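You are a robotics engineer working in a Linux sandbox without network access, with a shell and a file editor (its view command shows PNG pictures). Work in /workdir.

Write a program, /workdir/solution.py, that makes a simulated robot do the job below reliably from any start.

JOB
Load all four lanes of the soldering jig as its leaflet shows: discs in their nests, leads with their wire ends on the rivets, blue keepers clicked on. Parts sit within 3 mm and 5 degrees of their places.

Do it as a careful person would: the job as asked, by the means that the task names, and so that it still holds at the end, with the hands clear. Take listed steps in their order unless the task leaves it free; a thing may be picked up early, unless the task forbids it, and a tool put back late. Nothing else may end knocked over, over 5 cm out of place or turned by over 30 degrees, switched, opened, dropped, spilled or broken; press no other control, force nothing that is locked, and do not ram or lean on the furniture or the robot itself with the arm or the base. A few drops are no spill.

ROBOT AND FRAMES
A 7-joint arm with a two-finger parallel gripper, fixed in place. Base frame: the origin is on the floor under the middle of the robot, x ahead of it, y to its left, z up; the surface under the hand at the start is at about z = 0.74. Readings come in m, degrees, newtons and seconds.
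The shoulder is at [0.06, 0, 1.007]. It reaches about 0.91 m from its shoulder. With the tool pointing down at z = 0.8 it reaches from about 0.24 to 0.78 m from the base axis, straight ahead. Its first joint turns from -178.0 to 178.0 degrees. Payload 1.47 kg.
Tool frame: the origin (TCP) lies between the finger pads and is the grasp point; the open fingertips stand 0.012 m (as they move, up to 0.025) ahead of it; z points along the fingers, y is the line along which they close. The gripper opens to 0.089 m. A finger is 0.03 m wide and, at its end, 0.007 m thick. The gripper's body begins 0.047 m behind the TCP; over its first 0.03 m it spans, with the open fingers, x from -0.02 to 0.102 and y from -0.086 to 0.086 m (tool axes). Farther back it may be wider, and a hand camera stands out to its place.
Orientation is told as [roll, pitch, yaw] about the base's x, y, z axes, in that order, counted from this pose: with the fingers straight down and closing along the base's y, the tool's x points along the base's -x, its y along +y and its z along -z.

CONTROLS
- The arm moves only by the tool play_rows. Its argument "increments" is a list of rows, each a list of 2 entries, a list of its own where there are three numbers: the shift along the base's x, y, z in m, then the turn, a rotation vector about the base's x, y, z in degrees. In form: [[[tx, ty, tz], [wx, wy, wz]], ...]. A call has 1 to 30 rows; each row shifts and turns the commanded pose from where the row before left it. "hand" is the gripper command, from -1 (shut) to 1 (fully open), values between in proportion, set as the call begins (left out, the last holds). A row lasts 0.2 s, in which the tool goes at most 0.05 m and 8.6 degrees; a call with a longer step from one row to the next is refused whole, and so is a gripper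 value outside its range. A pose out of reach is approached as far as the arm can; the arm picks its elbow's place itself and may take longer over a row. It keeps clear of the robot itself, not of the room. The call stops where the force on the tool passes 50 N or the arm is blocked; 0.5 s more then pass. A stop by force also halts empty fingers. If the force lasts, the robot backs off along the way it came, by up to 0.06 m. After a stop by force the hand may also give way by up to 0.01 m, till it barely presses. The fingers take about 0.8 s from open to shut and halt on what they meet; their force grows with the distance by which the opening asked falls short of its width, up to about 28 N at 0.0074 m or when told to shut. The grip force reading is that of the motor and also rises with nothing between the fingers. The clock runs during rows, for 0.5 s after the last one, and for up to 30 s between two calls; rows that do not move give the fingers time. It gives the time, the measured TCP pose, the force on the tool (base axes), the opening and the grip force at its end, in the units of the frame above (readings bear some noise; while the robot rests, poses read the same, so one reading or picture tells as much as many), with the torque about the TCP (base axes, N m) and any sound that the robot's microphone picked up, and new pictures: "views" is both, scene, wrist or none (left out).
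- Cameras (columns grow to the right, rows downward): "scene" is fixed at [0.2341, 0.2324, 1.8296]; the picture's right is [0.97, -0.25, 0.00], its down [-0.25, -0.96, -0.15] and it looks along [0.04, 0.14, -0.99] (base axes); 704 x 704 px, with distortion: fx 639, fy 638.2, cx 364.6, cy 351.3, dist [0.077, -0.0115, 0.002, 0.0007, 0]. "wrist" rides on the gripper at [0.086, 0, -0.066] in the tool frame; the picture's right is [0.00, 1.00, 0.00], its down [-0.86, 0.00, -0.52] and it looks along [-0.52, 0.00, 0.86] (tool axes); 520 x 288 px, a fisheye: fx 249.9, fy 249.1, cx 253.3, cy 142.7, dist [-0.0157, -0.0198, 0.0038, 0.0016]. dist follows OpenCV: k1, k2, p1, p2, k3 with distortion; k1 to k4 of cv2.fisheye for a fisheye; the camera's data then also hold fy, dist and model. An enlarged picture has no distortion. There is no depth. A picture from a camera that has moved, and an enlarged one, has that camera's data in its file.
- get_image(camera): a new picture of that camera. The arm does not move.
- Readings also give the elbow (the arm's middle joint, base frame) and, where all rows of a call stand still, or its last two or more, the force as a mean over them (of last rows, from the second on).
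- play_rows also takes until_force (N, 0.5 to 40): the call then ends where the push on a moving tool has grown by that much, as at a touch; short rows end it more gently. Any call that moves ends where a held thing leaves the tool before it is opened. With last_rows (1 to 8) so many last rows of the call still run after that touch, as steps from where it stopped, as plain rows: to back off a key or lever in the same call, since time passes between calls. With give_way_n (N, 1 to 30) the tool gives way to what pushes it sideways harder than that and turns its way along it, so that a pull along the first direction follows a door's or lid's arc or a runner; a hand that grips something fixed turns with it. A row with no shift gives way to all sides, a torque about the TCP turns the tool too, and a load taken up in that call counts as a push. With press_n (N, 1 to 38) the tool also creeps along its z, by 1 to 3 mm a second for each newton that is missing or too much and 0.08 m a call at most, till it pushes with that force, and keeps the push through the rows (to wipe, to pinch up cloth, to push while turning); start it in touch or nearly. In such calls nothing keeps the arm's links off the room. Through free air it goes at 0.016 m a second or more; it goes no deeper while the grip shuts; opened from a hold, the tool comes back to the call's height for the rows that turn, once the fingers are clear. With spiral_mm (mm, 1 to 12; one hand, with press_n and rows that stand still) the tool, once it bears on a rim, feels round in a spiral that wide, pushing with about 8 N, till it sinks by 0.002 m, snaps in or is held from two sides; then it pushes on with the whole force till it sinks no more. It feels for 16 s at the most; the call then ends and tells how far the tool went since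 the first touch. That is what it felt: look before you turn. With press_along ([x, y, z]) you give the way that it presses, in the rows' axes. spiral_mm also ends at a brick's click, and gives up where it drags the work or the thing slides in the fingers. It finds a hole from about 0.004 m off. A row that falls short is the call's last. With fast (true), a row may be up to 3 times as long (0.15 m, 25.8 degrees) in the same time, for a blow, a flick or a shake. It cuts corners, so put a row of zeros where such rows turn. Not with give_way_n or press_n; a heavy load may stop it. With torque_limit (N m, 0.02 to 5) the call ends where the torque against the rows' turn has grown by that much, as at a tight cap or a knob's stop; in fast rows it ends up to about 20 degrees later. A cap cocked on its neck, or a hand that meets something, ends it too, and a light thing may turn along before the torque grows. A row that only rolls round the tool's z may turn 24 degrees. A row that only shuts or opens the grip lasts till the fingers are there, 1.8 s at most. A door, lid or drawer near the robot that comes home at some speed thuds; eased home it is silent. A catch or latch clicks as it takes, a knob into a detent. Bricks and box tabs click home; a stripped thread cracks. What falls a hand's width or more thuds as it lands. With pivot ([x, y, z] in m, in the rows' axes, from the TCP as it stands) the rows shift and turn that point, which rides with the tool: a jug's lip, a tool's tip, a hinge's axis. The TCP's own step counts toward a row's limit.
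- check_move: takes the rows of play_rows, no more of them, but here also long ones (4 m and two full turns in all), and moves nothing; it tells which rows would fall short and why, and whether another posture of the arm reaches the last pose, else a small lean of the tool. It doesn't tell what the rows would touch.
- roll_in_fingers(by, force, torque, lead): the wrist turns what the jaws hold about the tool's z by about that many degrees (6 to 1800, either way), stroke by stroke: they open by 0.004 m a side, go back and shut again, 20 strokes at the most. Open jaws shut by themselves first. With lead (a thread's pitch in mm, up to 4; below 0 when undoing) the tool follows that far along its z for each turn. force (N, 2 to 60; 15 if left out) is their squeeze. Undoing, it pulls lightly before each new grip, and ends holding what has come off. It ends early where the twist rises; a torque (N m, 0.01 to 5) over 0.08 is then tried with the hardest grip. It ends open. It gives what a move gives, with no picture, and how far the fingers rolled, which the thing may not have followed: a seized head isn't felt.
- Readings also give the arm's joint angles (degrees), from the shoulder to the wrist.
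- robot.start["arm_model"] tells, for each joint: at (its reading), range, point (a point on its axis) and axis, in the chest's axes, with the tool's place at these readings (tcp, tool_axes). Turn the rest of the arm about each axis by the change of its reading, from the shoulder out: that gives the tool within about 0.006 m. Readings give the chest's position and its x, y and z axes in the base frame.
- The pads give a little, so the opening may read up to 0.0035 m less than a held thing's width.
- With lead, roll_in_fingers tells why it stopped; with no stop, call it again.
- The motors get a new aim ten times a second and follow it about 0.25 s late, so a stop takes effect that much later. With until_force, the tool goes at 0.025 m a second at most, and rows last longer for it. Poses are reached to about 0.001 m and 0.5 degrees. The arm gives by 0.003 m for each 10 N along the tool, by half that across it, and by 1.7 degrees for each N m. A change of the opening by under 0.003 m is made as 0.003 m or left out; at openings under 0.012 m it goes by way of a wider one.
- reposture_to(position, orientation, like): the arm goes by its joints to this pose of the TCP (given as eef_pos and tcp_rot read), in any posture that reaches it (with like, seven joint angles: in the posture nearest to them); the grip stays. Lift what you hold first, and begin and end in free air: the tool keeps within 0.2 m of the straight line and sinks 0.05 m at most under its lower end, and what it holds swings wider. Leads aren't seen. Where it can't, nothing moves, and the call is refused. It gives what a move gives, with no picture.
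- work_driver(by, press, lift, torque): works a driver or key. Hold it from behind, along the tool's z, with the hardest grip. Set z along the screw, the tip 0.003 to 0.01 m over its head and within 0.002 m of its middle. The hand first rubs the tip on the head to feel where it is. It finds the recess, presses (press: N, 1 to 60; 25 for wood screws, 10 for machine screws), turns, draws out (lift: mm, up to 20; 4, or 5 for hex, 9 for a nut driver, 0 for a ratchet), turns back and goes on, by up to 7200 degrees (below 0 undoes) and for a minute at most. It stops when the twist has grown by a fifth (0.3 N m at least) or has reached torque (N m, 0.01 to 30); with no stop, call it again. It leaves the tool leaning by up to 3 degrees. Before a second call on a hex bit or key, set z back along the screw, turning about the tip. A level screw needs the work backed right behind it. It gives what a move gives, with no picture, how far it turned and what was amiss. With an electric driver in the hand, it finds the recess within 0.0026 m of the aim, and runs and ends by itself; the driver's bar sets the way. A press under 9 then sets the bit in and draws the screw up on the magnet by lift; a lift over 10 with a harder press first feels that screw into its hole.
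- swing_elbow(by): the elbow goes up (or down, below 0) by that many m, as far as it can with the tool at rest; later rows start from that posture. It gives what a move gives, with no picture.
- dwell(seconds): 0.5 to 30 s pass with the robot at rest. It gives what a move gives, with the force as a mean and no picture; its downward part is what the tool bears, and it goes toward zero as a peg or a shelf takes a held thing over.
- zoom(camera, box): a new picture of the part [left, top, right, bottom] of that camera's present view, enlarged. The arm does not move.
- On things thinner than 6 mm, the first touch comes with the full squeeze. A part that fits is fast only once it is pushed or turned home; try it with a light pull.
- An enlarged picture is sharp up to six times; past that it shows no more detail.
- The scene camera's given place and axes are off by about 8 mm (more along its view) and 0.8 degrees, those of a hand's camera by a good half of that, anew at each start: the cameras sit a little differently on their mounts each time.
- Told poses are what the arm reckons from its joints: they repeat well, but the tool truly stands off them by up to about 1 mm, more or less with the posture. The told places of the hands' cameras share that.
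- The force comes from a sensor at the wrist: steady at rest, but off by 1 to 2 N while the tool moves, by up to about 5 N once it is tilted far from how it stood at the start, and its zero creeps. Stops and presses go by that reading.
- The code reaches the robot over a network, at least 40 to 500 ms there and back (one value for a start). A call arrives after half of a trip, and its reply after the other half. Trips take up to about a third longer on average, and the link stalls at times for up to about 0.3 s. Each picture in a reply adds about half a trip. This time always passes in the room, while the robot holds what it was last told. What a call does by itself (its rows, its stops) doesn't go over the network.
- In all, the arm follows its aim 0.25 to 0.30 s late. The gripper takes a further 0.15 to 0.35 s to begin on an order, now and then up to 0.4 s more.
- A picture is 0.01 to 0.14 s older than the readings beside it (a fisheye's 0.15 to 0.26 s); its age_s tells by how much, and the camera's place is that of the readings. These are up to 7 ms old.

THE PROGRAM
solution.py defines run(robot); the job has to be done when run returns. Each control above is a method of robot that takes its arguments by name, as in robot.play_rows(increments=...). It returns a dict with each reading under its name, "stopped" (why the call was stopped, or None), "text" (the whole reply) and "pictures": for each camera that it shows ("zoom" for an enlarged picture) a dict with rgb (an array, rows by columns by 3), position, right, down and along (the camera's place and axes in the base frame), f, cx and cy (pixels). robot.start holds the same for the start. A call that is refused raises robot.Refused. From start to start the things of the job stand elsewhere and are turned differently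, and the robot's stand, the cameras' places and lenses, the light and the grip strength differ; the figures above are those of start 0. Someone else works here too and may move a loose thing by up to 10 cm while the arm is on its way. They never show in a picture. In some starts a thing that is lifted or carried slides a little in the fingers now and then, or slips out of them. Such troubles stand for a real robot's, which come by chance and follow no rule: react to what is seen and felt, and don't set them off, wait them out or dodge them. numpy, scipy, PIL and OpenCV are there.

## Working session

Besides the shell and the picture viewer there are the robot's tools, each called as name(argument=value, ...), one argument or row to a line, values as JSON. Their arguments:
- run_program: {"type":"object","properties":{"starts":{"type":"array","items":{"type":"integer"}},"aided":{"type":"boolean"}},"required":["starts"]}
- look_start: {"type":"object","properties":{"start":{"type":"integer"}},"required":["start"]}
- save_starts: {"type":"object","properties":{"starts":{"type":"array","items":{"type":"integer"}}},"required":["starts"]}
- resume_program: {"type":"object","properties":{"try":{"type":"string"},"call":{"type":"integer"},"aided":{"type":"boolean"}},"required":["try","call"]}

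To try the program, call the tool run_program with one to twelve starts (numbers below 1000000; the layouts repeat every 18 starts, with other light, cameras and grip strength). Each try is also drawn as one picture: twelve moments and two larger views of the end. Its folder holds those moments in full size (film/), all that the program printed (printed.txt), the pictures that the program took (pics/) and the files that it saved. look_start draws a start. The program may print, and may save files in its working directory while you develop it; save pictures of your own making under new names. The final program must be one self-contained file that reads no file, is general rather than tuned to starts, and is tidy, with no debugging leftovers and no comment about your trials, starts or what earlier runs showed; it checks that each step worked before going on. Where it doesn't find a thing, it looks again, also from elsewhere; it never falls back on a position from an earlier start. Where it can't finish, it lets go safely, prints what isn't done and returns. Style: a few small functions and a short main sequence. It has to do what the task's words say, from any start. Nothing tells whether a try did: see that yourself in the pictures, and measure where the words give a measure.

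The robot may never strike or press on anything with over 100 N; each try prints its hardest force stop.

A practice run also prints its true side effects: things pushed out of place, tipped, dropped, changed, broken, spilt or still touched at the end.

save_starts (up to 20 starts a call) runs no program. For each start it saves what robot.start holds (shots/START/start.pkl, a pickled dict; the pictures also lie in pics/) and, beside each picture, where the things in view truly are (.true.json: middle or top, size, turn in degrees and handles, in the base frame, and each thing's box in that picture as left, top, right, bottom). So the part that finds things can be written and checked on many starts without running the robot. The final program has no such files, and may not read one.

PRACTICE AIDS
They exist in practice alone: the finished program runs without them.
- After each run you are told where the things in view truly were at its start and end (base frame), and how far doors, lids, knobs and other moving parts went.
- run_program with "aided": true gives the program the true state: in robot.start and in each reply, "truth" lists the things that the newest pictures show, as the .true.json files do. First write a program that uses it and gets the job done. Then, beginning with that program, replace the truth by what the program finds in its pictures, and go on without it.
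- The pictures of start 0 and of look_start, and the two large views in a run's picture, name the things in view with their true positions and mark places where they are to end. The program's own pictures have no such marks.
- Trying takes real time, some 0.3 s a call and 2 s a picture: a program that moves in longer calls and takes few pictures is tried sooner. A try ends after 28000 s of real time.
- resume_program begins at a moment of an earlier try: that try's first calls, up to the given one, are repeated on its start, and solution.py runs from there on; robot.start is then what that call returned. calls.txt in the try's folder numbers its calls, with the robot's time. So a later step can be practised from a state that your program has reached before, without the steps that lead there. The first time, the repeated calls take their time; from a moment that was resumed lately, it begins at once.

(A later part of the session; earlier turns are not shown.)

```bash
cd /workdir; cat src/8_*.py
```

```text
# ---------------------------------------------------------------- handling the parts

def jig_as_seen(bench, views):
    return refine(JIG, views, bench.jig, (0.1, 0.1, 0.2, 1, 1, 0.4), (2, 1.5, 1, 0.7))


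def pick(arm, bench, move):
    part, tool = move.part, move.part.pose @ move.grasp.pose
    arm.grip(move.opening)
    arm.travel(shift(z=22) @ tool, bench.terrain(1, but=part))
    if not arm.follow([tool], step=5, until_force=4) and arm.pose[2, 3] > tool[2, 3] + 1.5:
        raise Trouble(f"the fingers met something on their way to the {part.kind.name}")
    arm.grip(0)
    if abs(arm.opening - move.grasp.width) > 2:
        arm.grip(move.opening)
        raise Trouble(f"the fingers did not shut squarely on the {part.kind.name}")
    arm.load, arm.hold = part, inv(arm.pose) @ part.pose
    arm.hold[1, 3] -= (arm.hold @ move.grasp.pose)[1, 3]
    arm.go([shift(z=20) @ arm.aim], step=10)


def measure_hold(arm, bench, goal):
    """See how the part sits in the fingers; gives the view."""
    kind = arm.load.kind
    view = arm.look(surroundings(kind.shape, [arm.pose @ arm.hold, goal], 10))
    guess = view.tool @ arm.hold
    spot = level(guess, place(inv(arm.hold), (0, 0, fingertip(arm.opening) - 4)))
    steady = refine(kind.shape, [view], guess, kind.steady)
    slid = fit(kind.shape, [view], spot, kind.slide, [inv(spot) @ guess])
    pose = slid if likeness(kind.shape, [view], slid) > 1.5 * likeness(kind.shape, [view], steady) else steady
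    note("  steady", _pp(steady, guess), "%.2f" % likeness(kind.shape, [view], steady), "slid", _pp(slid, guess), "%.2f" % likeness(kind.shape, [view], slid))
    if likeness(kind.shape, [view], pose) < 0.25:
        raise Trouble(f"the {kind.name} has turned in the fingers")
    arm.hold = inv(view.tool) @ pose
    view.covers += [(kind.shape, pose), *bench.things(but=arm.load)]
    return view


def lower(arm, tool):
    """Bring the held part down until it touches."""
    arm.go([shift(z=17) @ tool] * 2, step=5)
    arm.follow([shift(z=-2) @ tool], step=2.5, until_force=3)


def insert(arm, seat):
    """Feel the held part into its seat, each time at the nearest place not yet tried; a keeper round about its pins."""
    kind = arm.load.kind
    low, high = np.array(kind.leeway)
    nudges = sorted(product(*map(np.arange, low, high + 0.1, (0.5, 0.5))), key=lambda xy: norm(xy - (low + high) / 2))
    too_high = (seat @ inv(arm.hold))[2, 3] + kind.tolerance + 1.2
    for _ in range(12):
        lower(arm, seat @ shift(*nudges[0]) @ inv(arm.hold))
        met = np.clip((inv(seat) @ arm.pose @ arm.hold)[:2, 3], low, high)
        note("  lower", nudges[0][0], nudges[0][1], (inv(seat) @ arm.pose @ arm.hold)[:3, 3])
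        if kind is KEEPER and arm.pose[2, 3] > too_high:
            arm.wait(5, press_n=12, spiral_mm=3)
            note("  spiral", (inv(seat) @ arm.pose @ arm.hold)[:3, 3])
        if arm.pose[2, 3] < too_high:
            return
        arm.go([shift(z=6) @ arm.aim], step=5)
        if not (nudges := [nudge for nudge in nudges if norm(nudge - met) > kind.catch]):
            break
    raise Trouble(f"the {kind.name} did not go into its place")


def put(arm, bench, move):
    part, terrain = move.part, bench.terrain(1, but=move.part)
    arm.travel(shift(z=20) @ move.goal @ inv(arm.hold), terrain, gently=True)
    if move.lane is None:
        lower(arm, move.goal @ inv(arm.hold))
    else:
        view = measure_hold(arm, bench, move.goal)
        tool = move.goal @ inv(arm.hold)
        if terrain.gap(place(tool, hand_cloud(move.grasp.width, move.opening))) < -3 or arm.chain.solve(tool) is None:
            raise Trouble(f"the {part.kind.name} has slid too far in the fingers")
        insert(arm, jig_as_seen(bench, [view]) @ inv(bench.jig) @ move.goal)
    arm.load, part.pose = None, move.settled
    arm.grip(move.opening)
    arm.follow([shift(z=25) @ arm.aim], step=12)


def click_on(arm, bench, seat):
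    """Press on a keeper's knob with the shut fingers; tells whether it was heard to click or is felt to be down."""
    terrain, top = bench.terrain(1), seat @ shift(z=KNOB_TOP + fingertip(0))
    arm.grip(0)
    tools = sorted((top @ turn("z", end) @ DOWN for end in (0, 180)), key=lambda pose: abs(arm.chain.polar(pose)[5]))
    tool = next((pose for pose in tools if arm.route(shift(z=10) @ pose, terrain)), tools[0])
    arm.travel(shift(z=10) @ tool, terrain)
    arm.follow([shift(z=-3) @ tool], step=4, until_force=4)
    note("  touch %.1f" % (arm.pose - tool)[2, 3], arm.reading["ft_force"])
    arm.wait(8, press_n=32)
    note("  press %.1f" % (arm.pose - tool)[2, 3], arm.reading["ft_force"])
    home = "snap" in str(arm.reading.get("heard")) or abs(arm.pose[2, 3] - tool[2, 3] + 1) < 1.8
    arm.follow([shift(z=25) @ tool], step=12)
    return home


def secure(arm, bench, part, views):
    """Tells whether a part that was just examined sits in a lane; if so, a keeper is clicked on, and the lane noted."""
    kind, jig = part.kind, jig_as_seen(bench, views)
    middle = shift(*kind.shape.middle)
    for lane, seat in product(bench.empty_lanes(kind), kind.seats):
        seat = shift(y=lane) @ seat
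        off, askew = apart(part.pose @ middle, jig @ seat @ middle)
        if off < 20 and askew < 90: note(" seat", _pp(part.pose @ middle, jig @ seat @ middle))
        if off < kind.tolerance and askew < 4 and (kind is not KEEPER or click_on(arm, bench, jig @ seat)):
            part.pose, part.lane = bench.jig @ seat, lane
            return True
    return False


def stroke(arm, bench, move):
    """Press lightly on a part with the shut fingertips and draw them along, so that it slides or rolls."""
    part, start = move.part, move.part.pose @ move.grasp.pose
    arm.grip(0)
    arm.travel(shift(z=20) @ start, bench.terrain(1, but=part))
    if arm.follow([shift(z=-4) @ start], step=4, until_force=3):
        raise Trouble(f"the fingertips did not meet the {part.kind.name}")
    arm.wait(5, press_n=4)
    note("  stroke touch %.1f" % (arm.pose - start)[2, 3], arm.reading["ft_force"])
    arm.follow([pose @ inv(part.pose) @ arm.aim for pose in move.way], step=3.5, press_n=4)
    note("  stroke end", (arm.pose - start)[:3, 3], arm.reading["ft_force"])
    part.pose = move.settled
    arm.follow([shift(z=35) @ arm.aim], step=8)
    arm.grip(50)


def advance(arm, bench, kind):
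    """Make one move towards filling the lanes with this kind of part, after a close look at the part."""
    idea = plan(arm, bench, kind, bench.loose())
    part = idea.part if idea else min(bench.loose(kind), key=lambda part: part.tries, default=None)
    if part is None:
        raise Trouble(f"no loose {kind.name} was found")
    views = examine(arm, bench, part, idea and idea.grasp)
    if part.kind is kind and secure(arm, bench, part, views):
        return
    move = plan(arm, bench, kind, [part])
    part.tries += 1
    if not move:
        raise Trouble(f"the {part.kind.name} cannot be taken")
    bench.misses.append(part.pose @ move.grasp.pose)
    if move.way:
        return stroke(arm, bench, move)
    pick(arm, bench, move)
    bench.misses.pop()
    put(arm, bench, move)
    if move.lane and not secure(arm, bench, part, examine(arm, bench, part, move.grasp)):
        raise Trouble(f"the {kind.name} does not sit in its place")


def let_go(arm, bench):
    """Set down what the fingers still hold, on the bare table if that can be reached, and rise."""
    part = arm.load
    if part:
        grasp, part.pose = Grasp(inv(arm.hold), arm.opening, 0), arm.pose @ arm.hold
        with suppress(Trouble, arm.robot.Refused):
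            if move := Planner(arm, bench, part, *FITS[0]).aside([grasp]):
                arm.travel(shift(z=25) @ move.goal @ grasp.pose, bench.terrain(1, but=part), gently=True)
        with suppress(Trouble, arm.robot.Refused):
            arm.follow([shift(z=-80) @ arm.aim], step=5, until_force=3)
            arm.load = None
            arm.grip(arm.opening + 14)
    with suppress(Trouble, arm.robot.Refused):
        arm.follow([shift(z=40) @ arm.aim], step=15)


def load_lanes(arm, bench):
    """Load kind after kind, looking over the table after each kind and after each trouble, until all is in place."""
    setbacks = 0
    for _ in range(40):
        try:
            survey(arm, bench)
            if not (kind := bench.next_kind()):
                return
            for _ in range(12):
                if bench.empty_lanes(kind):
                    advance(arm, bench, kind)
                    setbacks = 0
        except (Trouble, arm.robot.Refused) as trouble:
            print(f"Setback: {trouble}.")
            let_go(arm, bench)
            if (setbacks := setbacks + 1) == 7:
                return


def run(robot):
    arm = Arm(robot)
    try:
        bench = calibrate(arm, *find_jig(arm))
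    except (Trouble, robot.Refused) as trouble:
        return print(f"Nothing is loaded: {trouble}.")
    load_lanes(arm, bench)
    missing = [f"{len(bench.empty_lanes(kind))} {kind.name}(s)" for kind in KINDS if bench.empty_lanes(kind)]
    print(f"Not loaded: {', '.join(missing)}." if missing else "All four lanes are loaded.")
```

```bash
cd /workdir; cat src/7_*.py
```

```text
# ---------------------------------------------------------------- choosing the next move

# How far the fingers open beyond a part's width, and how far they keep from other things: roomy, or else tight.
FITS = ((14, 4), (8, 1), (4, 0))


@dataclass
class Move:
    """A part to be brought to a goal, in a lane or else in a better place, and the pose in which it will settle."""
    part: Part
    grasp: Grasp
    opening: float
    goal: np.ndarray
    settled: np.ndarray
    lane: float = None
    way: list = None  # set if it is not lifted: the poses along which the fingertips draw it


@lru_cache(maxsize=None)
def hand_cloud(width, opening, points="cloud"):
    return np.vstack([getattr(shape, points) for shape in (HAND, fingers(round(width)), fingers(round(opening)))])


class Planner:
    """Finds moves for one part, with a given play of the fingers and margin to other things."""

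    def __init__(self, arm, bench, part, play, margin):
        self.chain, self.bench, self.part, self.kind, self.play = arm.chain, bench, part, part.kind, play
        self.terrain = bench.terrain(margin, but=part)

    def hand(self, pose, grasp, points="cloud"):
        return place(pose @ grasp.pose, hand_cloud(grasp.width, grasp.width and grasp.width + self.play, points))

    def clears(self, pose, grasp):
        return all(self.terrain.gap(self.hand(pose, grasp, points)) > 0.3 for points in ("corners", "cloud"))

    def allows(self, pose, grasp):
        """Whether the hand can come down on the part at this pose, and shut and open there."""
        tool = pose @ grasp.pose
        return (tool[2, 2] < -0.4 and self.clears(pose, grasp) and abs(self.chain.polar(tool)[3]) < 35
                and all(max(apart(tool, miss)) > 5 for miss in self.bench.misses)
                and all(self.chain.solve(shift(z=rise) @ tool, slack=3) is not None for rise in (0, 70)))

    def covered(self, pose):
        """Whether another part lies over the part at this pose."""
        points = place(pose, self.kind.shape.cloud)
        over = self.bench.relief(self.bench.things(but=self.part), 1).under(points)
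        return (over > points[:, 2] - self.terrain.table + 9).any()

    def cost(self, grasp):
        camera_inward = -unit(self.part.pose[:2, 3] - self.chain.foot[:2, 3]) @ (self.part.pose @ grasp.pose)[:2, 0]
        return grasp.cost + camera_inward / 12

    def to_lane(self):
        part, jig = self.part, self.bench.jig
        lanes = sorted(self.bench.empty_lanes(self.kind), key=lambda y: -abs(y - (inv(jig) @ part.pose)[1, 3]))
        seats = [(lane, jig @ shift(y=lane) @ seat) for lane, seat in product(lanes, self.kind.seats)]
        taken = self.bench.relief([(other.kind.shape, other.pose) for other in self.bench.loose() if other is not part], 6)
        seats = [(lane, seat) for lane, seat in seats if not taken.under(place(seat, self.kind.shape.cloud)).any()]
        for grasp in sorted((grasp for grasp in self.kind.grasps if grasp.cost < FIT_FOR_LANES), key=self.cost):
            if self.allows(part.pose, grasp):
                for lane, seat in sorted(seats, key=lambda item: abs(self.chain.polar(item[1] @ grasp.pose)[5]) > 90):
                    if self.allows(seat, grasp):
                        return Move(part, grasp, grasp.width + self.play, seat, seat, lane)

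    def rolled_over(self, pose):
        """A stroke of the shut fingertips across the grommet of a lead that lies upside down on the bare table."""
        if self.kind is not LEAD or tilt(pose[:3, 2]) < 165 or pose[2, 3] > self.terrain.table + 12:
            return None
        for way, end in product((1, -1), (90, -90)):
            tool = level(pose) @ shift(3.5, -way * ROLL / 2, 10 + fingertip(0)) @ turn("z", end) @ DOWN
            stroke = Grasp(inv(pose) @ tool, 0, 0)
            poses = [shift(*level(pose)[:3, 1] * way * ROLL * share) @ pose for share in (0, 0.7, 1.4, 2)]
            swept = place(np.array(poses[:3]), LEAD.shape.cloud).reshape(-1, 3)
            if (self.terrain.under(swept).max() <= 0 <= self.floor.under(swept).min()
                    and all(self.allows(stage, stroke) for stage in poses)):
                return Move(self.part, stroke, 0, poses[3], poses[2] @ turn("x", 180), way=poses[3:])

    def presses(self):
        """Ways to set the shut fingertips on top of the part; those that bear on more of it first."""
        points, middle, found = self.part.points, level(self.part.pose, self.kind.heart), []
        for x, y, heading, lean in product(spread_out(15, 5), spread_out(15, 5), turns("z", 20), (0, 20)):
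            tool = middle @ shift(x, y) @ heading @ turn("y", -lean) @ DOWN
            local = place(inv(tool), points)
            if len(depths := local[(abs(local[:, :2]) < (14, 6)).all(1), 2]) > 10:
                cost = norm((x, y)) + lean - (depths < depths.min() + 1).sum() / 3
                found.append(Grasp(inv(self.part.pose) @ tool @ shift(z=depths.min() - fingertip(0)), 0, cost))
        return sorted(found, key=lambda press: press.cost)

    @cached_property
    def room(self):
        """For each cell of the terrain, how far it is from whatever stands higher than the part's underside."""
        heights, bottom = self.terrain.heights, self.part.points[:, 2].min() - self.terrain.table
        return cv2.distanceTransform(np.uint8((heights >= 0) & (heights < bottom + 4)), cv2.DIST_L2, 5).clip(0, 40)

    def roominess(self, pose):
        return self.room[self.terrain.cells(place(pose, self.kind.shape.cloud))].mean()

    def ways_out(self, press, twist):
        """Ever longer ways along which the part gains room, in small steps that twist it wherever they can."""
        way = [self.part.pose]
        for _ in range(20):
            pivot = level(way[-1], self.kind.shape.middle)
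            nearby = [(pivot @ shift(x, y) @ turn("z", angle) @ inv(pivot) @ way[-1], abs(angle) / 8)
                      for x, y, angle in product((0, 2.5, -2.5), (0, 2.5, -2.5), {0, twist})]
            nearby.sort(key=lambda step: -self.roominess(step[0]) - step[1])
            way = way + [next((pose for pose, _ in nearby if self.allows(pose, press)), way[-1])]
            if np.allclose(way[-1], way[-2]):
                return
            yield Move(self.part, press, 0, way[-1], way[-1], way=way[1:])

    def dragged(self):
        """A stroke of the shut fingertips that draws a hemmed-in part to where it can be grasped, or has more room."""
        steep = [grasp for grasp in self.kind.grasps if (self.part.pose @ grasp.pose)[2, 2] < -0.93]

        def promise(move):
            free = sum(self.clears(move.goal, grasp) for grasp in steep)
            return (0 if free and self.covered(move.goal) else min(free, 12)) + self.roominess(move.goal) / 10

        presses = islice((press for press in self.presses() if self.allows(self.part.pose, press)), 5)
        return max((move for pair in product(presses, (0, 6, -6)) for move in self.ways_out(*pair)), key=promise, default=None)

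    @cached_property
    def floor(self):
        return self.bench.terrain(14, but=self.part)

    @cached_property
    def spots(self):
        """Upright frames on the bare table, each turned away from the arm's foot; the best first."""
        spots = np.array([self.chain.foot @ turn("z", azimuth) @ shift(radius, 0, self.floor.table)
                          for azimuth, radius in product(range(-165, 166, 2), range(400, 680, 20))])
        points = spots[:, :3, 3]
        costs = (norm(points - self.part.pose[:3, 3], axis=1) / 2 + RANDOM.uniform(0, 30, len(spots))
                 + abs(norm(points[:, :2] - self.chain.foot[:2, 3], axis=1) - 540))
        return spots[[k for k in costs.argsort() if not self.floor.under(points[[k]])]]

    def free_places(self, pose):
        """The places on the bare table for a pose that is given in the frame of a spot."""
        poses, cloud = self.spots @ pose, self.kind.shape.cloud
        points = place(poses, cloud[::len(cloud) // 150])
        return poses[~self.floor.under(points.reshape(-1, 3)).reshape(len(poses), -1).any(1)]

    def releases(self, start, stance, grasps):
        """(grasp, pose) pairs for letting go the part, taken at a start, so that it falls into a stance; the best first."""
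        slant, found = upright_turn(stance[:3, :3] @ start[2, :3]), []
        grasps = [grasp for grasp in grasps if (start @ grasp.pose)[2, 2] < -0.4]
        for angle in {min(norm(slant), self.kind.tipping * share) for share in (0, 0.8, 1)}:
            pose = lowered(self.kind, screw(angle * unit(slant)) @ stance @ shift(*np.negative(self.kind.heart)), 0)
            for grasp in grasps:
                if (pose @ grasp.pose)[2, 2] < -0.4 and (lift := 0.5 - self.hand(pose, grasp, "corners")[:, 2].min()) < 7:
                    found.append((self.cost(grasp) + angle / 90 + max(lift, 0) / 2, grasp, shift(z=max(lift, 0)) @ pose))
        return [entry[1:] for entry in sorted(found, key=lambda entry: entry[0])]

    def onward(self, stance):
        """The best grasps with which the part can go on from a stance on the table: to a lane, or else upright."""
        start, upright = lowered(self.kind, stance, 0), self.kind.stances[0]
        grasps = [grasp for grasp in self.kind.grasps if self.hand(start, grasp, "corners")[:, 2].min() > 0.3]
        if stance is upright:
            return [grasp for grasp in grasps if grasp.cost < 0.7]
        return list(dict.fromkeys(grasp for grasp, _ in self.releases(start, upright, grasps)))[:12]

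    def aside(self, grasps):
        """A move to a free place from which the part can go on, in the best stance that can be managed."""
        takes = lru_cache(maxsize=None)(lambda grasp: self.allows(self.part.pose, grasp))
        for stance in self.kind.stances:
            onward = self.onward(stance)
            for grasp, released in islice((p for p in self.releases(self.part.pose, stance, grasps) if takes(p[0])), 5):
                def awkwardness(heading):
                    *_, sideways, inward, twist = self.chain.polar(self.spots[0] @ heading @ released @ grasp.pose)
                    return abs(sideways) + max(inward, 0) + abs(twist) / 20

                for heading in sorted(turns("z", 15), key=awkwardness):
                    for goal in self.free_places(heading @ released)[:20]:
                        after = lowered(self.kind, righted(self.kind, goal, stance), self.floor.table)
                        if self.allows(goal, grasp) and (self.rolled_over(after) or not onward and self.kind is not LEAD
                                                         or any(self.allows(after, again) for again in onward)):
                            return Move(self.part, grasp, grasp.width + self.play, goal, after)


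def plan(arm, bench, kind, parts):
    """The next move towards filling the lanes with this kind: straight there, or else by way of a better place."""
    def planners(ranks):
        for part, sizes in sorted(product(ranks, FITS), key=lambda pair: (ranks[pair[0]] + pair[0].tries // 3,
                                                                          -pair[1][0], pair[0].tries)):
            if part.tries < 12:
                yield Planner(arm, bench, part, *sizes)

    own = {part: 1 for part in parts if part.kind is kind}
    seats = bench.relief([(kind.shape, bench.jig @ shift(y=y) @ kind.seats[0]) for y in bench.empty_lanes(kind)], 20)
    fellows = bench.relief([(kind.shape, part.pose) for part in bench.loose(kind)], 30)
    ranks = {**{part: 2 for part in parts if fellows.under(part.points).any()}, **own,
             **{part: 0 for part in parts if seats.under(part.points).any()}}
    moves = chain((each.to_lane() for each in planners(own) if not each.covered(each.part.pose)),
                  (each.rolled_over(each.part.pose) or each.aside(each.kind.grasps)
                   for each in planners(ranks) if not each.covered(each.part.pose)),
                  (each.dragged() for each in planners(ranks) if each.play == FITS[-1][0]))
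    return next(filter(None, moves), None)
```

```bash
cd /workdir; cat src/6_*.py
```

```text
# ---------------------------------------------------------------- what is on the table

TABLE_HEIGHT = 740
CLUTTER_HEIGHT = 60
# The points of the jig's frame over which the table is surveyed; the later ones serve when something is missing.
STATIONS = ((-10, 170, 0), (-80, -90, 0), (50, -60, 0), (-130, 130, 0), (-140, -190, 0), (20, 290, 0))


class Bench:
    """The jig, the other fixtures by their shapes, the parts, and the lie of the ground between them."""

    def __init__(self, jig, foot):
        self.jig, self.parts = jig, []
        self.phantoms, self.misses = [], []  # parts that a close look did not find; tool poses at which a grasp failed
        self.fixtures = {JIG: jig, COLUMN: foot @ shift(z=jig[2, 3])}
        self.ground = np.zeros((Chart.SIZE * Chart.CELL,) * 2, np.float32)

    def move_jig(self, pose):
        """Note that the jig has been pushed along the table, with what sits in it."""
        jig = shift(z=self.jig[2, 3] - pose[2, 3]) @ level(pose)
        self.parts = [Part(part.kind, jig @ inv(self.jig) @ part.pose, part.lane) for part in self.parts if part.lane]
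        self.jig = self.fixtures[JIG] = jig

    def things(self, but=None):
        return [(part.kind.shape, part.pose) for part in self.parts if part is not but]

    def terrain(self, margin=4, but=None):
        return Terrain(self.jig, self.ground, [*self.fixtures.items(), *self.things(but)], margin)

    def relief(self, things, margin):
        return Terrain(self.jig, 0 * self.ground, things, margin)

    def loose(self, kind=None):
        return [part for part in self.parts if part.lane is None and kind in (None, part.kind)]

    def empty_lanes(self, kind):
        return [lane for lane in LANES if not any(part.kind is kind and part.lane == lane for part in self.parts)]

    def next_kind(self):
        return next((kind for kind in KINDS if self.empty_lanes(kind)), None)

    def lacks(self, kind):
        return len(self.loose(kind)) < len(self.empty_lanes(kind))

    def add(self, part):
        """Take in a part, unless it is known already; what it covers is no clutter."""
        if not any(map(part.matches, self.parts)):
            self.parts.append(part)
            self.ground[(self.relief([(part.kind.shape, part.pose)], 10).heights > 0) & (self.ground > 0)] = 0


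class Terrain:
    """The heights of the ground and of (shape, pose) pairs on it, widened by a margin, in cells of one millimetre."""

    def __init__(self, jig, ground, things, margin):
        self.jig, self.table, self.heights = jig, jig[2, 3], ground.copy()
        for shape, pose in things:
            points = place(pose, shape.cloud)
            np.maximum.at(self.heights, self.cells(points), np.float32(points[:, 2] - self.table))
        self.heights = cv2.erode(cv2.dilate(self.heights, np.ones((2 * margin + 5,) * 2)), np.ones((5, 5)))

    def cells(self, points):
        cells = np.round(place(inv(self.jig), points)[:, 1::-1]).astype(int) + len(self.heights) // 2
        return tuple(np.clip(cells, 0, len(self.heights) - 1).T)

    def under(self, points):
        return self.heights[self.cells(points)]

    def gap(self, points):
        return (points[:, 2] - self.table - self.under(points)).min()


def station(arm, jig, point):
    """A reachable pose from which the camera overlooks the table around a point of the jig's frame."""
    for lean, distance in ((28, 520), (22, 500), (38, 520), (14, 470), (50, 520)):
        pose = arm.facing(place(jig, point), frame(jig[:3, :3], 0) @ turn("y", -lean) @ DOWN, distance, -9)
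        if arm.chain.solve(pose) is not None:
            return pose
    raise Trouble("the arm cannot overlook the table")


def panorama(arm):
    return [arm.zoom(left, 0, 200) for left in (63, 243)]


def spot_jig(views, origin):
    """The jig's pose, if the views show it on the table around a frame."""
    for spot in Chart(views, origin @ shift(z=PLATE_TOP)).find(jig_score, 3):
        jig = fit(JIG, views, spot @ shift(z=-PLATE_TOP), (0.5, 0.5, 1, 3, 3, 9))
        if likeness(JIG, views, jig) > 0.27:
            return jig
    return None


def find_jig(arm):
    """Look for the jig from above, first where the scene camera points; gives its rough pose and a view of it."""
    scene = camera_pose(arm.robot.start["pictures"]["scene"])
    azimuth, radius = arm.chain.polar(scene @ shift(z=(TABLE_HEIGHT - scene[2, 3]) / scene[2, 2]))[:2]
    arm.go([shift(z=max(TABLE_HEIGHT + 340 - arm.aim[2, 3], 0)) @ arm.aim])
    for swing, radius in [(0, max(radius, 400)), *product(spread_out(120, 30), (420, 580))]:
        guess = arm.chain.unpolar([np.clip(azimuth + swing, -160, 160), radius, TABLE_HEIGHT, 0, 0, 0]) @ DOWN
        arm.reposture(station(arm, guess, (0, 0, 0)))
        arm.grip(FULL_OPENING)
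        views = panorama(arm)
        if (jig := spot_jig(views, guess)) is not None:
            return jig, views[0]
    raise Trouble("the jig was not found")


def reconcile(told_mount, jig, sightings):
    """The camera's mount and the level jig that best agree with (tool pose, jig pose seen by the camera) pairs."""
    marks = box((-200, 80), (-80, 80), (20,))

    def poses(values):
        return told_mount @ screw(values[:3], values[3:6]), level(jig) @ screw((0, 0, values[6]), values[7:])

    def misses(values):
        mount, pose = poses(values)
        return np.r_[np.ravel([place(tool @ mount @ seen - pose, marks) for tool, seen in sightings]),
                     values[:3] / 0.6, values[3:6] / 10]

    return poses(least_squares(misses, np.zeros(10), loss="soft_l1").x)


def calibrate(arm, jig, view):
    """Work out how the camera truly sits on the hand by seeing the jig from several sides; gives the bench."""
    sightings = [(view.tool, inv(view.camera) @ jig)]
    outward = bearing((jig - arm.chain.foot)[:3, 3])
    for twist, lean in ((75, 25), (0, 0), (-75, 25), (-40, 0), (40, 25), (90, 0), (-90, 0)):
        pose = arm.facing(place(jig, (-70, 0, 0)), turn("z", outward + twist) @ turn("y", -lean) @ DOWN, 290, -8)
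        terrain = Bench(level(jig), arm.chain.foot).terrain()
        if arm.route(pose, terrain):
            arm.travel(pose, terrain)
            view = arm.zoom(109, 0, 288)
            seen = fit(JIG, [view], level(jig), (0.5, 0.5, 0.6, 5, 5, 6))
            if likeness(JIG, [view], seen) > 0.25:
                sightings.append((view.tool, inv(view.camera) @ seen))
                arm.mount, jig = reconcile(arm.told_mount, jig, sightings)
        if len(sightings) == 4:
            return Bench(jig, arm.chain.foot)
    raise Trouble("the jig could not be measured")


def gather(bench, chart, views, kind):
    """Add the parts of a kind that the views show clearly, in the chart or in the seats; gives the doubtful ones."""
    seats = [bench.jig @ shift(y=lane) @ kind.seats[0] @ shift(*kind.heart) for lane in bench.empty_lanes(kind)]
    doubtful = {}
    for spot in chart.find(*kind.template) + seats:
        if bench.lacks(kind):
            pose, merit = locate(kind, views, spot, bench.jig[2, 3])
            part = Part(kind, pose)
            part.tries = sum(map(part.matches, bench.phantoms))
            merit -= part.tries / 10
            if merit > kind.clear and not part.tries:
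                bench.add(part)
                chart.erase(kind.shape, pose)
            elif merit > 0.15 and not any(map(part.matches, [*bench.parts, *doubtful])):
                doubtful[part] = apart(pose, bench.jig)[0] / 2000 - merit
    return sorted(doubtful, key=doubtful.get)[:3]


def take_stock(bench, views):
    """Add to the bench what the views of the table show, the newest first; gives the parts that are doubtful."""
    origin = bench.jig @ shift(z=PLATE_TOP)
    for spot in Chart(views, origin).find(leaflet_score, 3):
        bench.fixtures[LEAFLET] = spot @ shift(z=-PLATE_TOP)
    leaflet = [fixture for fixture in bench.fixtures.items() if fixture[0] is LEAFLET]
    chart = Chart(views, origin, leaflet)
    chart.erase(JIG, bench.jig, ("other", "brown"))
    for spot in chart.find(rest_score, 3):
        bench.fixtures[REST] = fit(REST, views[:4], spot @ shift(z=-PLATE_TOP), (0, 0, 1, 3, 3, 0))
        chart.erase(REST, bench.fixtures[REST], ("other",))
    for part in bench.parts:
        chart.erase(part.kind.shape, part.pose)
    doubtful = [part for kind in (LEAD, KEEPER, DISC) for part in gather(bench, chart, views[:4], kind)]
    clutter = cv2.morphologyEx(chart.layers["other"], cv2.MORPH_OPEN, np.ones((9, 9)))
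    brink = 1 - cv2.erode(np.float32(chart.top), np.ones((25, 25)))
    brink *= bench.relief(leaflet, 30).heights[::Chart.CELL, ::Chart.CELL] == 0
    bench.ground = np.kron(np.where(clutter, CLUTTER_HEIGHT, -brink / 2), np.ones((Chart.CELL,) * 2, np.float32))
    return doubtful


def overlook(arm, bench, point):
    """Views of the table from one of the stations, set right by the jig that they show."""
    arm.travel(station(arm, bench.jig, point), bench.terrain())
    views = panorama(arm)
    seen = refine(JIG, views, bench.jig, (0.15, 0.15, 0.3, 2, 2, 1))
    if likeness(JIG, views, seen) < 0.2:
        if (seen := spot_jig(views, bench.jig)) is None:
            return views
        bench.move_jig(seen)
    for view in views:
        view.camera = bench.jig @ inv(seen) @ view.camera
    return views


def surroundings(shape, poses, margin):
    return np.vstack([place(pose, shape.corners) + side for pose in poses for side in box(*[(-margin, margin)] * 3)])


def viewpoints(arm, terrain, part, grasp):
    """Pairs of poses from which to see a part in depth, the first with the hand turned as for the grasp if it can be."""
    target = place(part.pose, part.kind.focus)
    stands = [turn("z", bearing(target - arm.chain.foot[:3, 3]) + twist) @ turn("y", -lean) @ DOWN
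              for twist, lean in ((0, 31), (70, 10), (-70, 10), (0, 55), (0, -10))]
    for axes in [frame((part.pose @ grasp.pose)[:3, :3], 0), *stands] if grasp else stands:
        poses = (arm.facing(target, axes, distance, -5) @ shift(y=side)
                 for distance, side in product((175, 240), np.roll((0, 65, -65), part.tries)))
        pair = list(islice((pose for pose in poses
                            if terrain.gap(place(pose, arm.body())) > 20 and arm.route(pose, terrain)), 2))
        if len(pair) == 2:
            yield pair


def examine(arm, bench, part, grasp=None):
    """Measure a part from close by, from more sides if it is hard to see; gives the views."""
    terrain, views, merit = bench.terrain(), [], 0
    for pair in islice(viewpoints(arm, terrain, part, grasp), 2):
        for stand in pair:
            arm.travel(stand, terrain)
            views.append(arm.look(surroundings(part.kind.shape, [part.pose], 12)))
            views[-1].covers += bench.things(but=part)
        part.pose, merit = locate(part.kind, views, level(part.pose, part.kind.heart), bench.jig[2, 3], part.pose)
        if not 0.2 < merit < 0.52:
            break
    if merit < part.kind.clear:
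        bench.phantoms.append(part)
        bench.parts = [other for other in bench.parts if other is not part]
        raise Trouble(f"the {part.kind.name} is not where it seemed to be")
    for view in views:
        view.covers.append((part.kind.shape, part.pose))
    return views


def review(bench, views):
    """Keep the parts that the views show where they were, and in their lanes those that have the rest under them."""
    bench.parts = [part for part in bench.parts
                   if likeness(part.kind.shape, views, part.pose) > (0.3 if part.lane else part.kind.clear)]
    for kind, part in product(KINDS, bench.parts):
        if part.lane in bench.empty_lanes(kind) and KINDS.index(kind) < KINDS.index(part.kind):
            part.lane = None


def survey(arm, bench):
    """See that the parts are where they were, and look for the others, from more places while some are missing."""
    arm.grip(FULL_OPENING)
    known, views = bench.loose(), overlook(arm, bench, STATIONS[0])
    for point in STATIONS[1:]:
        views = overlook(arm, bench, point) + views
        if point is STATIONS[1]:
            review(bench, views)
        doubtful, needed = take_stock(bench, views), (LEAD, bench.next_kind() or LEAD)
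        for part in doubtful:
            if part.kind in needed and bench.lacks(part.kind):
                with suppress(Trouble):
                    examine(arm, bench, part)
                    bench.add(part)
        if LEAFLET in bench.fixtures and not any(map(bench.lacks, needed)):
            break
    for part in bench.loose():
        part.tries = max(other.tries for other in [part, *known] if part.matches(other))
    if LEAFLET not in bench.fixtures:
        raise Trouble("the leaflet was not found")
```

```bash
cd /workdir; cat src/5_*.py; cat src/4_*.py
```

```text
# ---------------------------------------------------------------- the kinds of part

FIT_FOR_LANES = 2.1  # dearer grasps serve only to move a part aside
ROLL = 24  # how far an upturned lead is rolled to bring it back over


@dataclass(eq=False)
class Grasp:
    pose: np.ndarray  # of the tool, in the part's frame
    width: float
    cost: float


@dataclass(eq=False)
class Kind:
    name: str
    shape: Shape
    template: tuple  # the arguments with which the chart finds it
    heart: tuple  # the point that the template marks
    focus: tuple  # the point to look at from close by
    clear: float  # a likeness that other things do not reach
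    usual: tuple  # how far its pose may be off the template's, and the ways it usually lies
    tumbled: tuple  # the same after a fall
    slide: tuple  # how far it may have slid in the fingers
    steady: tuple  # how far it may seem to be off in the fingers if it has not slid
    stances: list  # the ways it can be set down, the best first
    tipping: float  # let go at this tilt off a stance, it falls into that stance
    seats: list  # its poses in a lane
    tolerance: float  # how far off its seat it may seem to be
    leeway: tuple  # from where to where its seat is felt for, along and across the lane
    catch: float  # from how far off the seat takes it in
    grasps: list


@dataclass(eq=False)
class Part:
    kind: Kind
    pose: np.ndarray
    lane: float = None  # set once it is known to sit there
    tries: int = 0

    @property
    def points(self):
        return place(self.pose, self.kind.shape.cloud)

    def matches(self, other):
        return self.kind is other.kind and norm(place(self.pose - other.pose, self.kind.heart)) < 12


def grasps(pinch, width, depths, leans=(0,), rolls=(0,), offset=0, cost=0, sides=(0, 180)):
    """Grasps that close along the pinch's y axis and lean towards its x axis, with the camera on either side.

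    The fingertips reach past the pinch by one of the depths; the first of each choice is the best.
    """
    return [Grasp(pinch @ turn("y", -lean) @ turn("x", roll) @ DOWN @ shift(-offset, 0, depth - fingertip(width))
                  @ turn("z", side), width,
                  cost + min(abs(lean - leans[0]) / 20 + abs(roll) / 5, 3) + side / 150 + (depths[0] - depth) / 4)
            for depth, lean, roll, side in product(depths, leans, rolls, sides)]


def all_round(shape, pinch, width, depths, step, offsets):
    """Grasps from any side of the pinch's y axis, in which the fingers meet no wider piece of the part."""
    def shuts(grasp):
        x, y, z = place(inv(grasp.pose), shape.cloud).T
        return not ((abs(x) < 16) & (abs(y) > width / 2 + 0.6) & (z < fingertip(width) + 1)).any()

    return [grasp for lean, offset in product(range(0, 360, step), offsets)
            for grasp in grasps(pinch, width, depths, [lean], offset=offset, cost=3 + abs(offset) / 20) if shuts(grasp)]


def turns(axis, step, stop=360):
    return [turn(axis, angle) for angle in range(0, stop, step)]


def any_way_up(count=40):
    """Postures that are evenly spread over all there are."""
    ups = [turn("z", 137.5 * k)[:3, 0] * np.sqrt(1 - z * z) + (0, 0, z) for k, z in enumerate(np.linspace(1, -1, count))]
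    return [heading @ screw(upright_turn(up)) for heading, up in product(turns("z", 30), ups)]


def disc_kind():
    shape, bar, rim = disc_shape(), shift(18.4, 0, 19.3), shift(z=5)
    holds = all_round(shape, rim, 25.6, [3, 2], 8, spread_out(12, 4)) + all_round(shape, bar, 28, [2.5], 15, (0, 11, -11))
    for heading in turns("z", 20, 180)[1:]:
        holds += all_round(shape, rim @ heading, 25.6, [2.5], 20, (0, 11, -11))
    for offset, cost in ((-3, 0), (9, 2.2)):
        holds += grasps(bar, 28, [4.5], [27 + lean for lean in spread_out(180, 13)], spread_out(22, 11), offset, cost)
    return Kind("disc", shape, template=(disc_score, 45, 16), heart=(0, 0, 4), focus=(6, 0, 8), clear=0.5,
                usual=((2, 2, 7, 2.5, 2.5, 8), turns("z", 20)), tumbled=((9, 9, 9, 2, 2, 6), any_way_up()),
                slide=(2, 4, 1, 1.5, 0.7, 1.5), steady=(0, 0, 1, 1, 1, 1),
                stances=[np.eye(4), turn("y", -154.6)], tipping=72, seats=[shift(85, 0, 22)],
                tolerance=2.2, leeway=((-3.2, -2.5), (1.8, 2.5)), catch=1.5, grasps=holds)


def lead_kind():
    holds = grasps(shift(-24), 23.5, [4.5, 3], [0], spread_out(28, 14), cost=2.5)
    for x in (80, 65, 95, 50, 110, 125, 35, 140, 160, 25, 195):
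        cost = abs(x - 78) / 40
        holds += grasps(shift(x), 9.2, [4.5, 3], [0], spread_out(180, 14), cost=cost)
        for end, roll in product((0, 180), spread_out(180, 14)):
            pinch = shift(x) @ turn("x", roll) @ turn("z", end)
            holds += grasps(pinch, 9.2, [3.5, 2], [15, 28], offset=-11, cost=cost + 1.5 + min(abs(roll) / 5, 3))
    for end in (0, 180):
        holds += grasps(shift(-24) @ turn("z", end), 23.5, [3.5, 2], [15, 28], spread_out(14, 14), -11, 4)
    tumbles = [end @ turn("y", pitch) @ roll for end, pitch, roll in product(turns("z", 180), (-7, 0, 7), turns("x", 30))]
    return Kind("lead", lead_shape(), template=(lead_score, 2, 7, 200), heart=(105, 0, 0), focus=(40, 0, 0), clear=0.36,
                usual=((0, 4, 0.8, 7, 2, 12), [np.eye(4)]), tumbled=((10, 3, 1, 6, 2, 9), tumbles),
                slide=(0, 2, 0.4, 0, 0.5, 0.4), steady=(0, 0, 1, 0, 1, 0),
                stances=[turn("y", 1.5) @ roll for roll in turns("x", 180)], tipping=60, seats=[shift(-185, 0, 30)],
                tolerance=2.5, leeway=((-5, 0), (5, 0)), catch=0.9, grasps=holds)


def keeper_kind():
    shape, lying, holds = keeper_shape(), turn("y", 90), []
    for end in turns("z", 180):
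        holds += grasps(shift(z=16) @ end, 15.8, [4.5], [0, 15, 28], offset=7, sides=[0])
        for offset, cost in ((-12, 0), (-14, 0.4)):
            holds += grasps(shift(z=15) @ end @ lying @ turn("z", 180), 15.8, [5.3, 4], offset=offset, cost=cost)
    for pinch, width, depths in ((shift(z=15), 15.8, [4.5]), (shift(z=4.5), 35.8, [2.5, 0]),
                                 (shift(z=10) @ turn("z", 90), 13.8, [3, -3]),
                                 (shift(z=10.4) @ turn("x", 90), 20.8, [2.5, -1])):
        holds += all_round(shape, pinch, width, depths, 15, spread_out(12, 6))
    usual = [heading @ inv(lying) for heading in turns("z", 20)] + turns("z", 20, 180)
    return Kind("keeper", shape, template=(keeper_score, 360, 6), heart=(0, 0, 8), focus=(0, 0, 8), clear=0.34,
                usual=((2, 2, 7, 2.5, 2.5, 8), usual), tumbled=((9, 9, 9, 2, 2, 6), any_way_up()),
                slide=(1, 3, 1, 1.5, 0.7, 1.5), steady=(0, 0, 1, 1, 1, 1),
                stances=[np.eye(4), lying, inv(lying), *(turn("x", angle) for angle in (180, 130, -130))], tipping=28,
                seats=[shift(z=35) @ end for end in turns("z", 180)],
                tolerance=3.5, leeway=((-1.5, -1.5), (1.5, 1.5)), catch=1.4, grasps=holds)


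KINDS = DISC, LEAD, KEEPER = disc_kind(), lead_kind(), keeper_kind()


def lowered(kind, pose, height):
    """The pose raised or lowered until the part touches this height."""
    return shift(z=height - place(pose, kind.shape.corners)[:, 2].min()) @ pose


def righted(kind, pose, stance):
    """The pose turned about the part's heart into a stance."""
    heart = shift(*place(pose, kind.heart))
    return heart @ screw(upright_turn(pose[:3, :3] @ stance[2, :3])) @ inv(heart) @ pose


def colour(views, points):
    """The mean brightness, redness and blueness that the views show at the points."""
    colours = [sample(view.colour, view.project(points)[None])[0, view.shows(points)] for view in views]
    return np.vstack([np.zeros(3), *colours]).mean(0)


def locate(kind, views, spot, table, expected=None):
    """The likeliest pose of a part near an upright frame, and its likeness; one that is expected may lie any way up."""
    def merit(candidate):
        return likeness(kind.shape, views, candidate)

    def sought(near, doubt, postures):
        return fit(kind.shape, views, near, doubt, np.array(postures) @ shift(*np.negative(kind.heart)), table - 1)

    pose = sought(spot, *kind.usual)
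    if expected is not None:
        pose = max(refine(kind.shape, views, expected, kind.usual[0]), pose, key=merit)
        for share in (1, 0, 1):
            if merit(pose) < 0.68:
                other = sought(between(spot, level(pose, kind.heart), share), *kind.tumbled)
                pose = other if merit(other) > merit(pose) + 0.05 else pose
    flat = lowered(kind, righted(kind, pose, max(kind.stances, key=lambda stance: stance[2] @ pose[2])), table)
    flat = shift(z=PLATE_TOP if (pose - flat)[2, 3] > PLATE_TOP / 2 else 0) @ flat
    if abs(place(flat - pose, kind.shape.corners)).max() < 5:
        pose = refine(kind.shape, views, flat, (0, 0, 3, 2, 2, 0), (1.5, 1, 0.7))
    if kind is LEAD:
        red = np.vstack([np.linspace(a, b, 8) for wire in RED_WIRE for a, b in zip(wire, wire[1:])])
        pose = max(pose, pose @ turn("x", 180), key=lambda side: colour(views, place(side, red))[1] + 0.02 * side[2, 2])
    if kind is KEEPER and colour(views, place(pose, kind.shape.cloud[::8])) @ (0, -1, 1) < 0.15:
        return pose, 0
    return pose, merit(pose)


# ---------------------------------------------------------------- the arm

DOWN = turn("x", 180)  # the tool pointing down, its camera towards +x
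FULL_OPENING = 89


class Chain:
    """The arm's joints."""

    def __init__(self, start):
        model = start["arm_model"]
        chest = frame(np.transpose(start["chest axes"]), 1000 * np.array(start["chest position"]))
        self.zero, self.limits = np.array(model["at"]), np.array(model["range"], float)
        self.limits[[3, 4, 6]] = (42, 176), (-90, 90), (-165, 165)
        self.points = place(chest, 1000 * np.array(model["point"]))
        self.axes = unit(model["axis"] @ chest[:3, :3].T)
        axes = Rotation.from_matrix(np.transpose(model["tool_axes"])).as_matrix()
        self.tool = chest @ frame(axes, 1000 * np.array(model["tcp"]))
        self.foot = shift(*self.points[0, :2])

    def forward(self, joints):
        """The tool's pose, and how it shifts and turns with each degree of each joint."""
        spins = Rotation.from_rotvec(self.axes * (joints - self.zero)[:, None], degrees=True).as_matrix()
        links = np.array(list(accumulate((frame(s, p - s @ p) for s, p in zip(spins, self.points)), np.matmul)))
        tool, axes = links[-1] @ self.tool, np.einsum("jab,jb->ja", links[:, :3, :3], self.axes)
        levers = tool[:3, 3] - place(links, self.points[:, None])[:, 0]
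        return tool, np.c_[np.radians(np.cross(axes, levers)), axes].T

    def solve(self, pose, joints=None, slack=0):
        """Joint angles for a pose, near the given ones or else comfortable with the elbow up; None if there are none."""
        limits = self.limits + (slack, -slack)
        azimuth, *_, twist = self.polar(pose)
        weights, free = np.repeat([1, 5], 3), joints is not None
        forearm = place(pose, (0, 0, -300)) - self.points[1]
        if not free and forearm[2] < 50 and norm(forearm[:2]) < 260:
            return None
        joints = joints if free else np.array([azimuth, 15, 0, 85, 0, 60, -twist])
        for _ in range(25):
            tool, slopes = self.forward(joints)
            miss = weights * np.r_[(pose - tool)[:3, 3], turn_vector(pose @ inv(tool))]
            if norm(miss) < 0.5:
                return joints if free or abs(joints[2]) < 30 - slack else None
            slopes = weights[:, None] * slopes * (joints[:, None] != limits).all(1)
            step = slopes.T @ np.linalg.solve(slopes @ slopes.T + 0.02 * np.eye(6), miss)
            joints = joints + step * min(1, 25 / abs(step).max())
            joints = joints if free else np.clip(joints, *limits.T)
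        return None

    def sweep(self, first, last):
        """The tool's poses as the joints go evenly from the first angles to the last."""
        return [self.forward(joints)[0] for joints in np.linspace(first, last, int(norm(last - first) / 7) + 2)[1:]]

    def polar(self, pose):
        """A pose as azimuth, radius, height, two angles of lean, and twist about the tool's axis."""
        position = pose[:3, 3] - self.foot[:3, 3]
        turned = turn("z", -bearing(position)) @ pose @ DOWN
        lean = -upright_turn(turned[:3, 2])
        twist = bearing((screw(-lean) @ turned)[:3, 0])
        return np.array([bearing(position), norm(position[:2]), position[2], *lean[:2], twist])

    def unpolar(self, values):
        azimuth, radius, height, *lean, twist = values
        return self.foot @ turn("z", azimuth) @ screw((*lean, 0), (radius, 0, height)) @ turn("z", twist) @ DOWN


class Arm:
    """The robot with its gripper and wrist camera; `load` is the part in the fingers, and `hold` its pose there."""

    def __init__(self, robot):
        self.robot, self.reading, self.chain = robot, robot.start, Chain(robot.start)
        self.aim, self.load, self.hold = self.pose, None, None
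        self.lens = robot.start["pictures"]["wrist"]
        self.mount = self.told_mount = inv(self.pose) @ camera_pose(self.lens)

    @property
    def pose(self):
        axes = Rotation.from_euler("xyz", self.reading["tcp_rot"], degrees=True).as_matrix()
        return frame(axes, 1000 * np.array(self.reading["eef_pos"])) @ turn("y", 180)

    @property
    def opening(self):
        return 1000 * self.reading["width"]

    def arrived(self, aim, reading, feeling=False):
        """Take in the reply to a move; tells whether the tool got to its aim. Only a move that feels may be stopped."""
        self.reading = reading
        there = not reading["stopped"] and max(apart(aim, self.pose)) < 3.5
        self.aim = between(aim, self.pose, 0.5) if there else self.pose
        if self.load and self.opening < 5:
            lost, self.load = self.load, None
            raise Trouble(f"the {lost.kind.name} slipped out of the fingers")
        if reading["stopped"] and not feeling:
            raise Trouble(f"the arm was stopped ({reading['stopped']})")
        return there

    def follow(self, poses, step=45, **options):
        """Go straight from pose to pose, `step` at most in a row; a repeated pose is a short rest."""
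        way = []
        for start, end in zip([self.aim, *poses], poses):
            count = int(max(np.divide(apart(start, end), (step, 8)))) + 1
            way += [between(start, end, (k + 1) / count) for k in range(count)]
        feeling = "until_force" in options or "press_n" in options
        for stretch in (way[first:first + 30] for first in range(0, len(way), 30)):
            rows = [[((end - start)[:3, 3] / 1000).tolist(), turn_vector(end @ inv(start)).tolist()]
                    for start, end in zip([self.aim, *stretch], stretch)]
            if not self.arrived(stretch[-1], self.robot.play_rows(increments=rows, **options), feeling):
                return False
        return True

    def go(self, poses, step=45):
        if not self.follow(poses, step):
            raise Trouble("the arm fell short of its aim")

    def wait(self, count=1, **options):
        self.follow([self.aim] * count, **options)

    def grip(self, opening):
        self.wait(hand=float(np.clip(2 * opening / FULL_OPENING - 1, -1, 1)))

    def reposture(self, pose):
        """Go by the joints to a pose, in a comfortable posture; tells whether the tool got there."""
        angles = Rotation.from_matrix((pose @ turn("y", 180))[:3, :3]).as_euler("xyz", degrees=True)
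        try:
            reading = self.robot.reposture_to(position=(pose[:3, 3] / 1000).tolist(), orientation=angles.tolist(),
                                              like=self.chain.solve(pose).tolist())
        except self.robot.Refused:
            return False
        return self.arrived(pose, reading)

    def facing(self, target, axes, distance, below=0):
        """The pose with these axes in which the camera sees the target so far away, so many degrees below its axis."""
        sight = place(self.mount @ turn("x", -below), (0, 0, distance))
        return shift(*target) @ axes @ shift(*-sight)

    def zoom(self, left, top, side):
        picture = self.robot.zoom(camera="wrist", box=[left, top, left + side, top + side])["pictures"]["zoom"]
        return View(picture, camera_pose(picture) @ inv(self.told_mount), self.mount, self.opening)

    def look(self, points):
        """An enlarged picture that takes in the points, as far as the camera can."""
        local, size = place(inv(self.pose @ self.mount), points), np.array(self.lens["rgb"].shape[1::-1])
        angles = np.arctan2(norm(local[:, :2], axis=1), local[:, 2])[:, None]
        pixels = np.clip(self.lens["f"] * angles * unit(local[:, :2]) + (self.lens["cx"], self.lens["cy"]), 0, size)
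        side = int(np.clip(np.ptp(pixels, axis=0).max(), 90, size[1]))
        corner = np.clip((pixels.min(0) + pixels.max(0) - side) / 2, 0, size - side)
        return self.zoom(*corner.astype(int).tolist(), side)

    def body(self):
        """Points all over the hand and what it holds, in the tool's frame."""
        held = [place(self.hold, self.load.kind.shape.cloud[::4])] if self.load else []
        return np.vstack([HAND.cloud, fingers(round(self.opening)).cloud, *held])

    def route(self, goal, terrain):
        """A free way up, across and down to the goal, as legs of poses: a low one, or else one drawn in or higher."""
        links, body, ends = self.chain, self.body(), (self.aim, goal)

        def raised(pose, height):
            return shift(z=max(terrain.table + height - place(pose, body)[:, 2].min(), 0)) @ pose

        if links.solve(goal) is None:
            return None
        for height, radius in product((64, 85, 120, 200, 320), (2000, 560, 490, 420)):
            polars = [links.polar(raised(pose, height)) for pose in ends]
            high = [raised(pose, min(height, 100) if polar[1] > radius else height) for pose, polar in zip(ends, polars)]
            corners = [links.unpolar([a, radius, *rest]) for a, r, *rest in polars if r > radius] + high[1:]
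            joints = [links.solve(high[0], np.array(self.reading["joint angles"])), *map(links.solve, corners)]
            if all(angles is not None for angles in joints):
                legs = [links.sweep(a, b)[:-1] + [corner] for a, b, corner in zip(joints, joints[1:], corners)]
                if all(terrain.gap(place(pose, body)) > 2 for leg in legs for pose in leg):
                    return [high[:1], *legs]
        return None

    def travel(self, goal, terrain, gently=False):
        """Go to the goal by the joints, which keeps the posture comfortable, or gently by rows where they get there."""
        legs = self.route(goal, terrain)
        if not legs:
            raise Trouble("there is no free way for the arm")
        if gently:
            if not self.follow(legs[0] + sum(legs, []) + legs[-1][-1:] + [goal] * 3):
                self.travel(goal, terrain)
            return
        if max(apart(self.aim, legs[0][0])) > 1:
            self.follow(legs[0])
        for leg in legs[1:]:
            if not self.reposture(leg[-1]):
                self.go(leg)
        self.go([goal] * 3)
```

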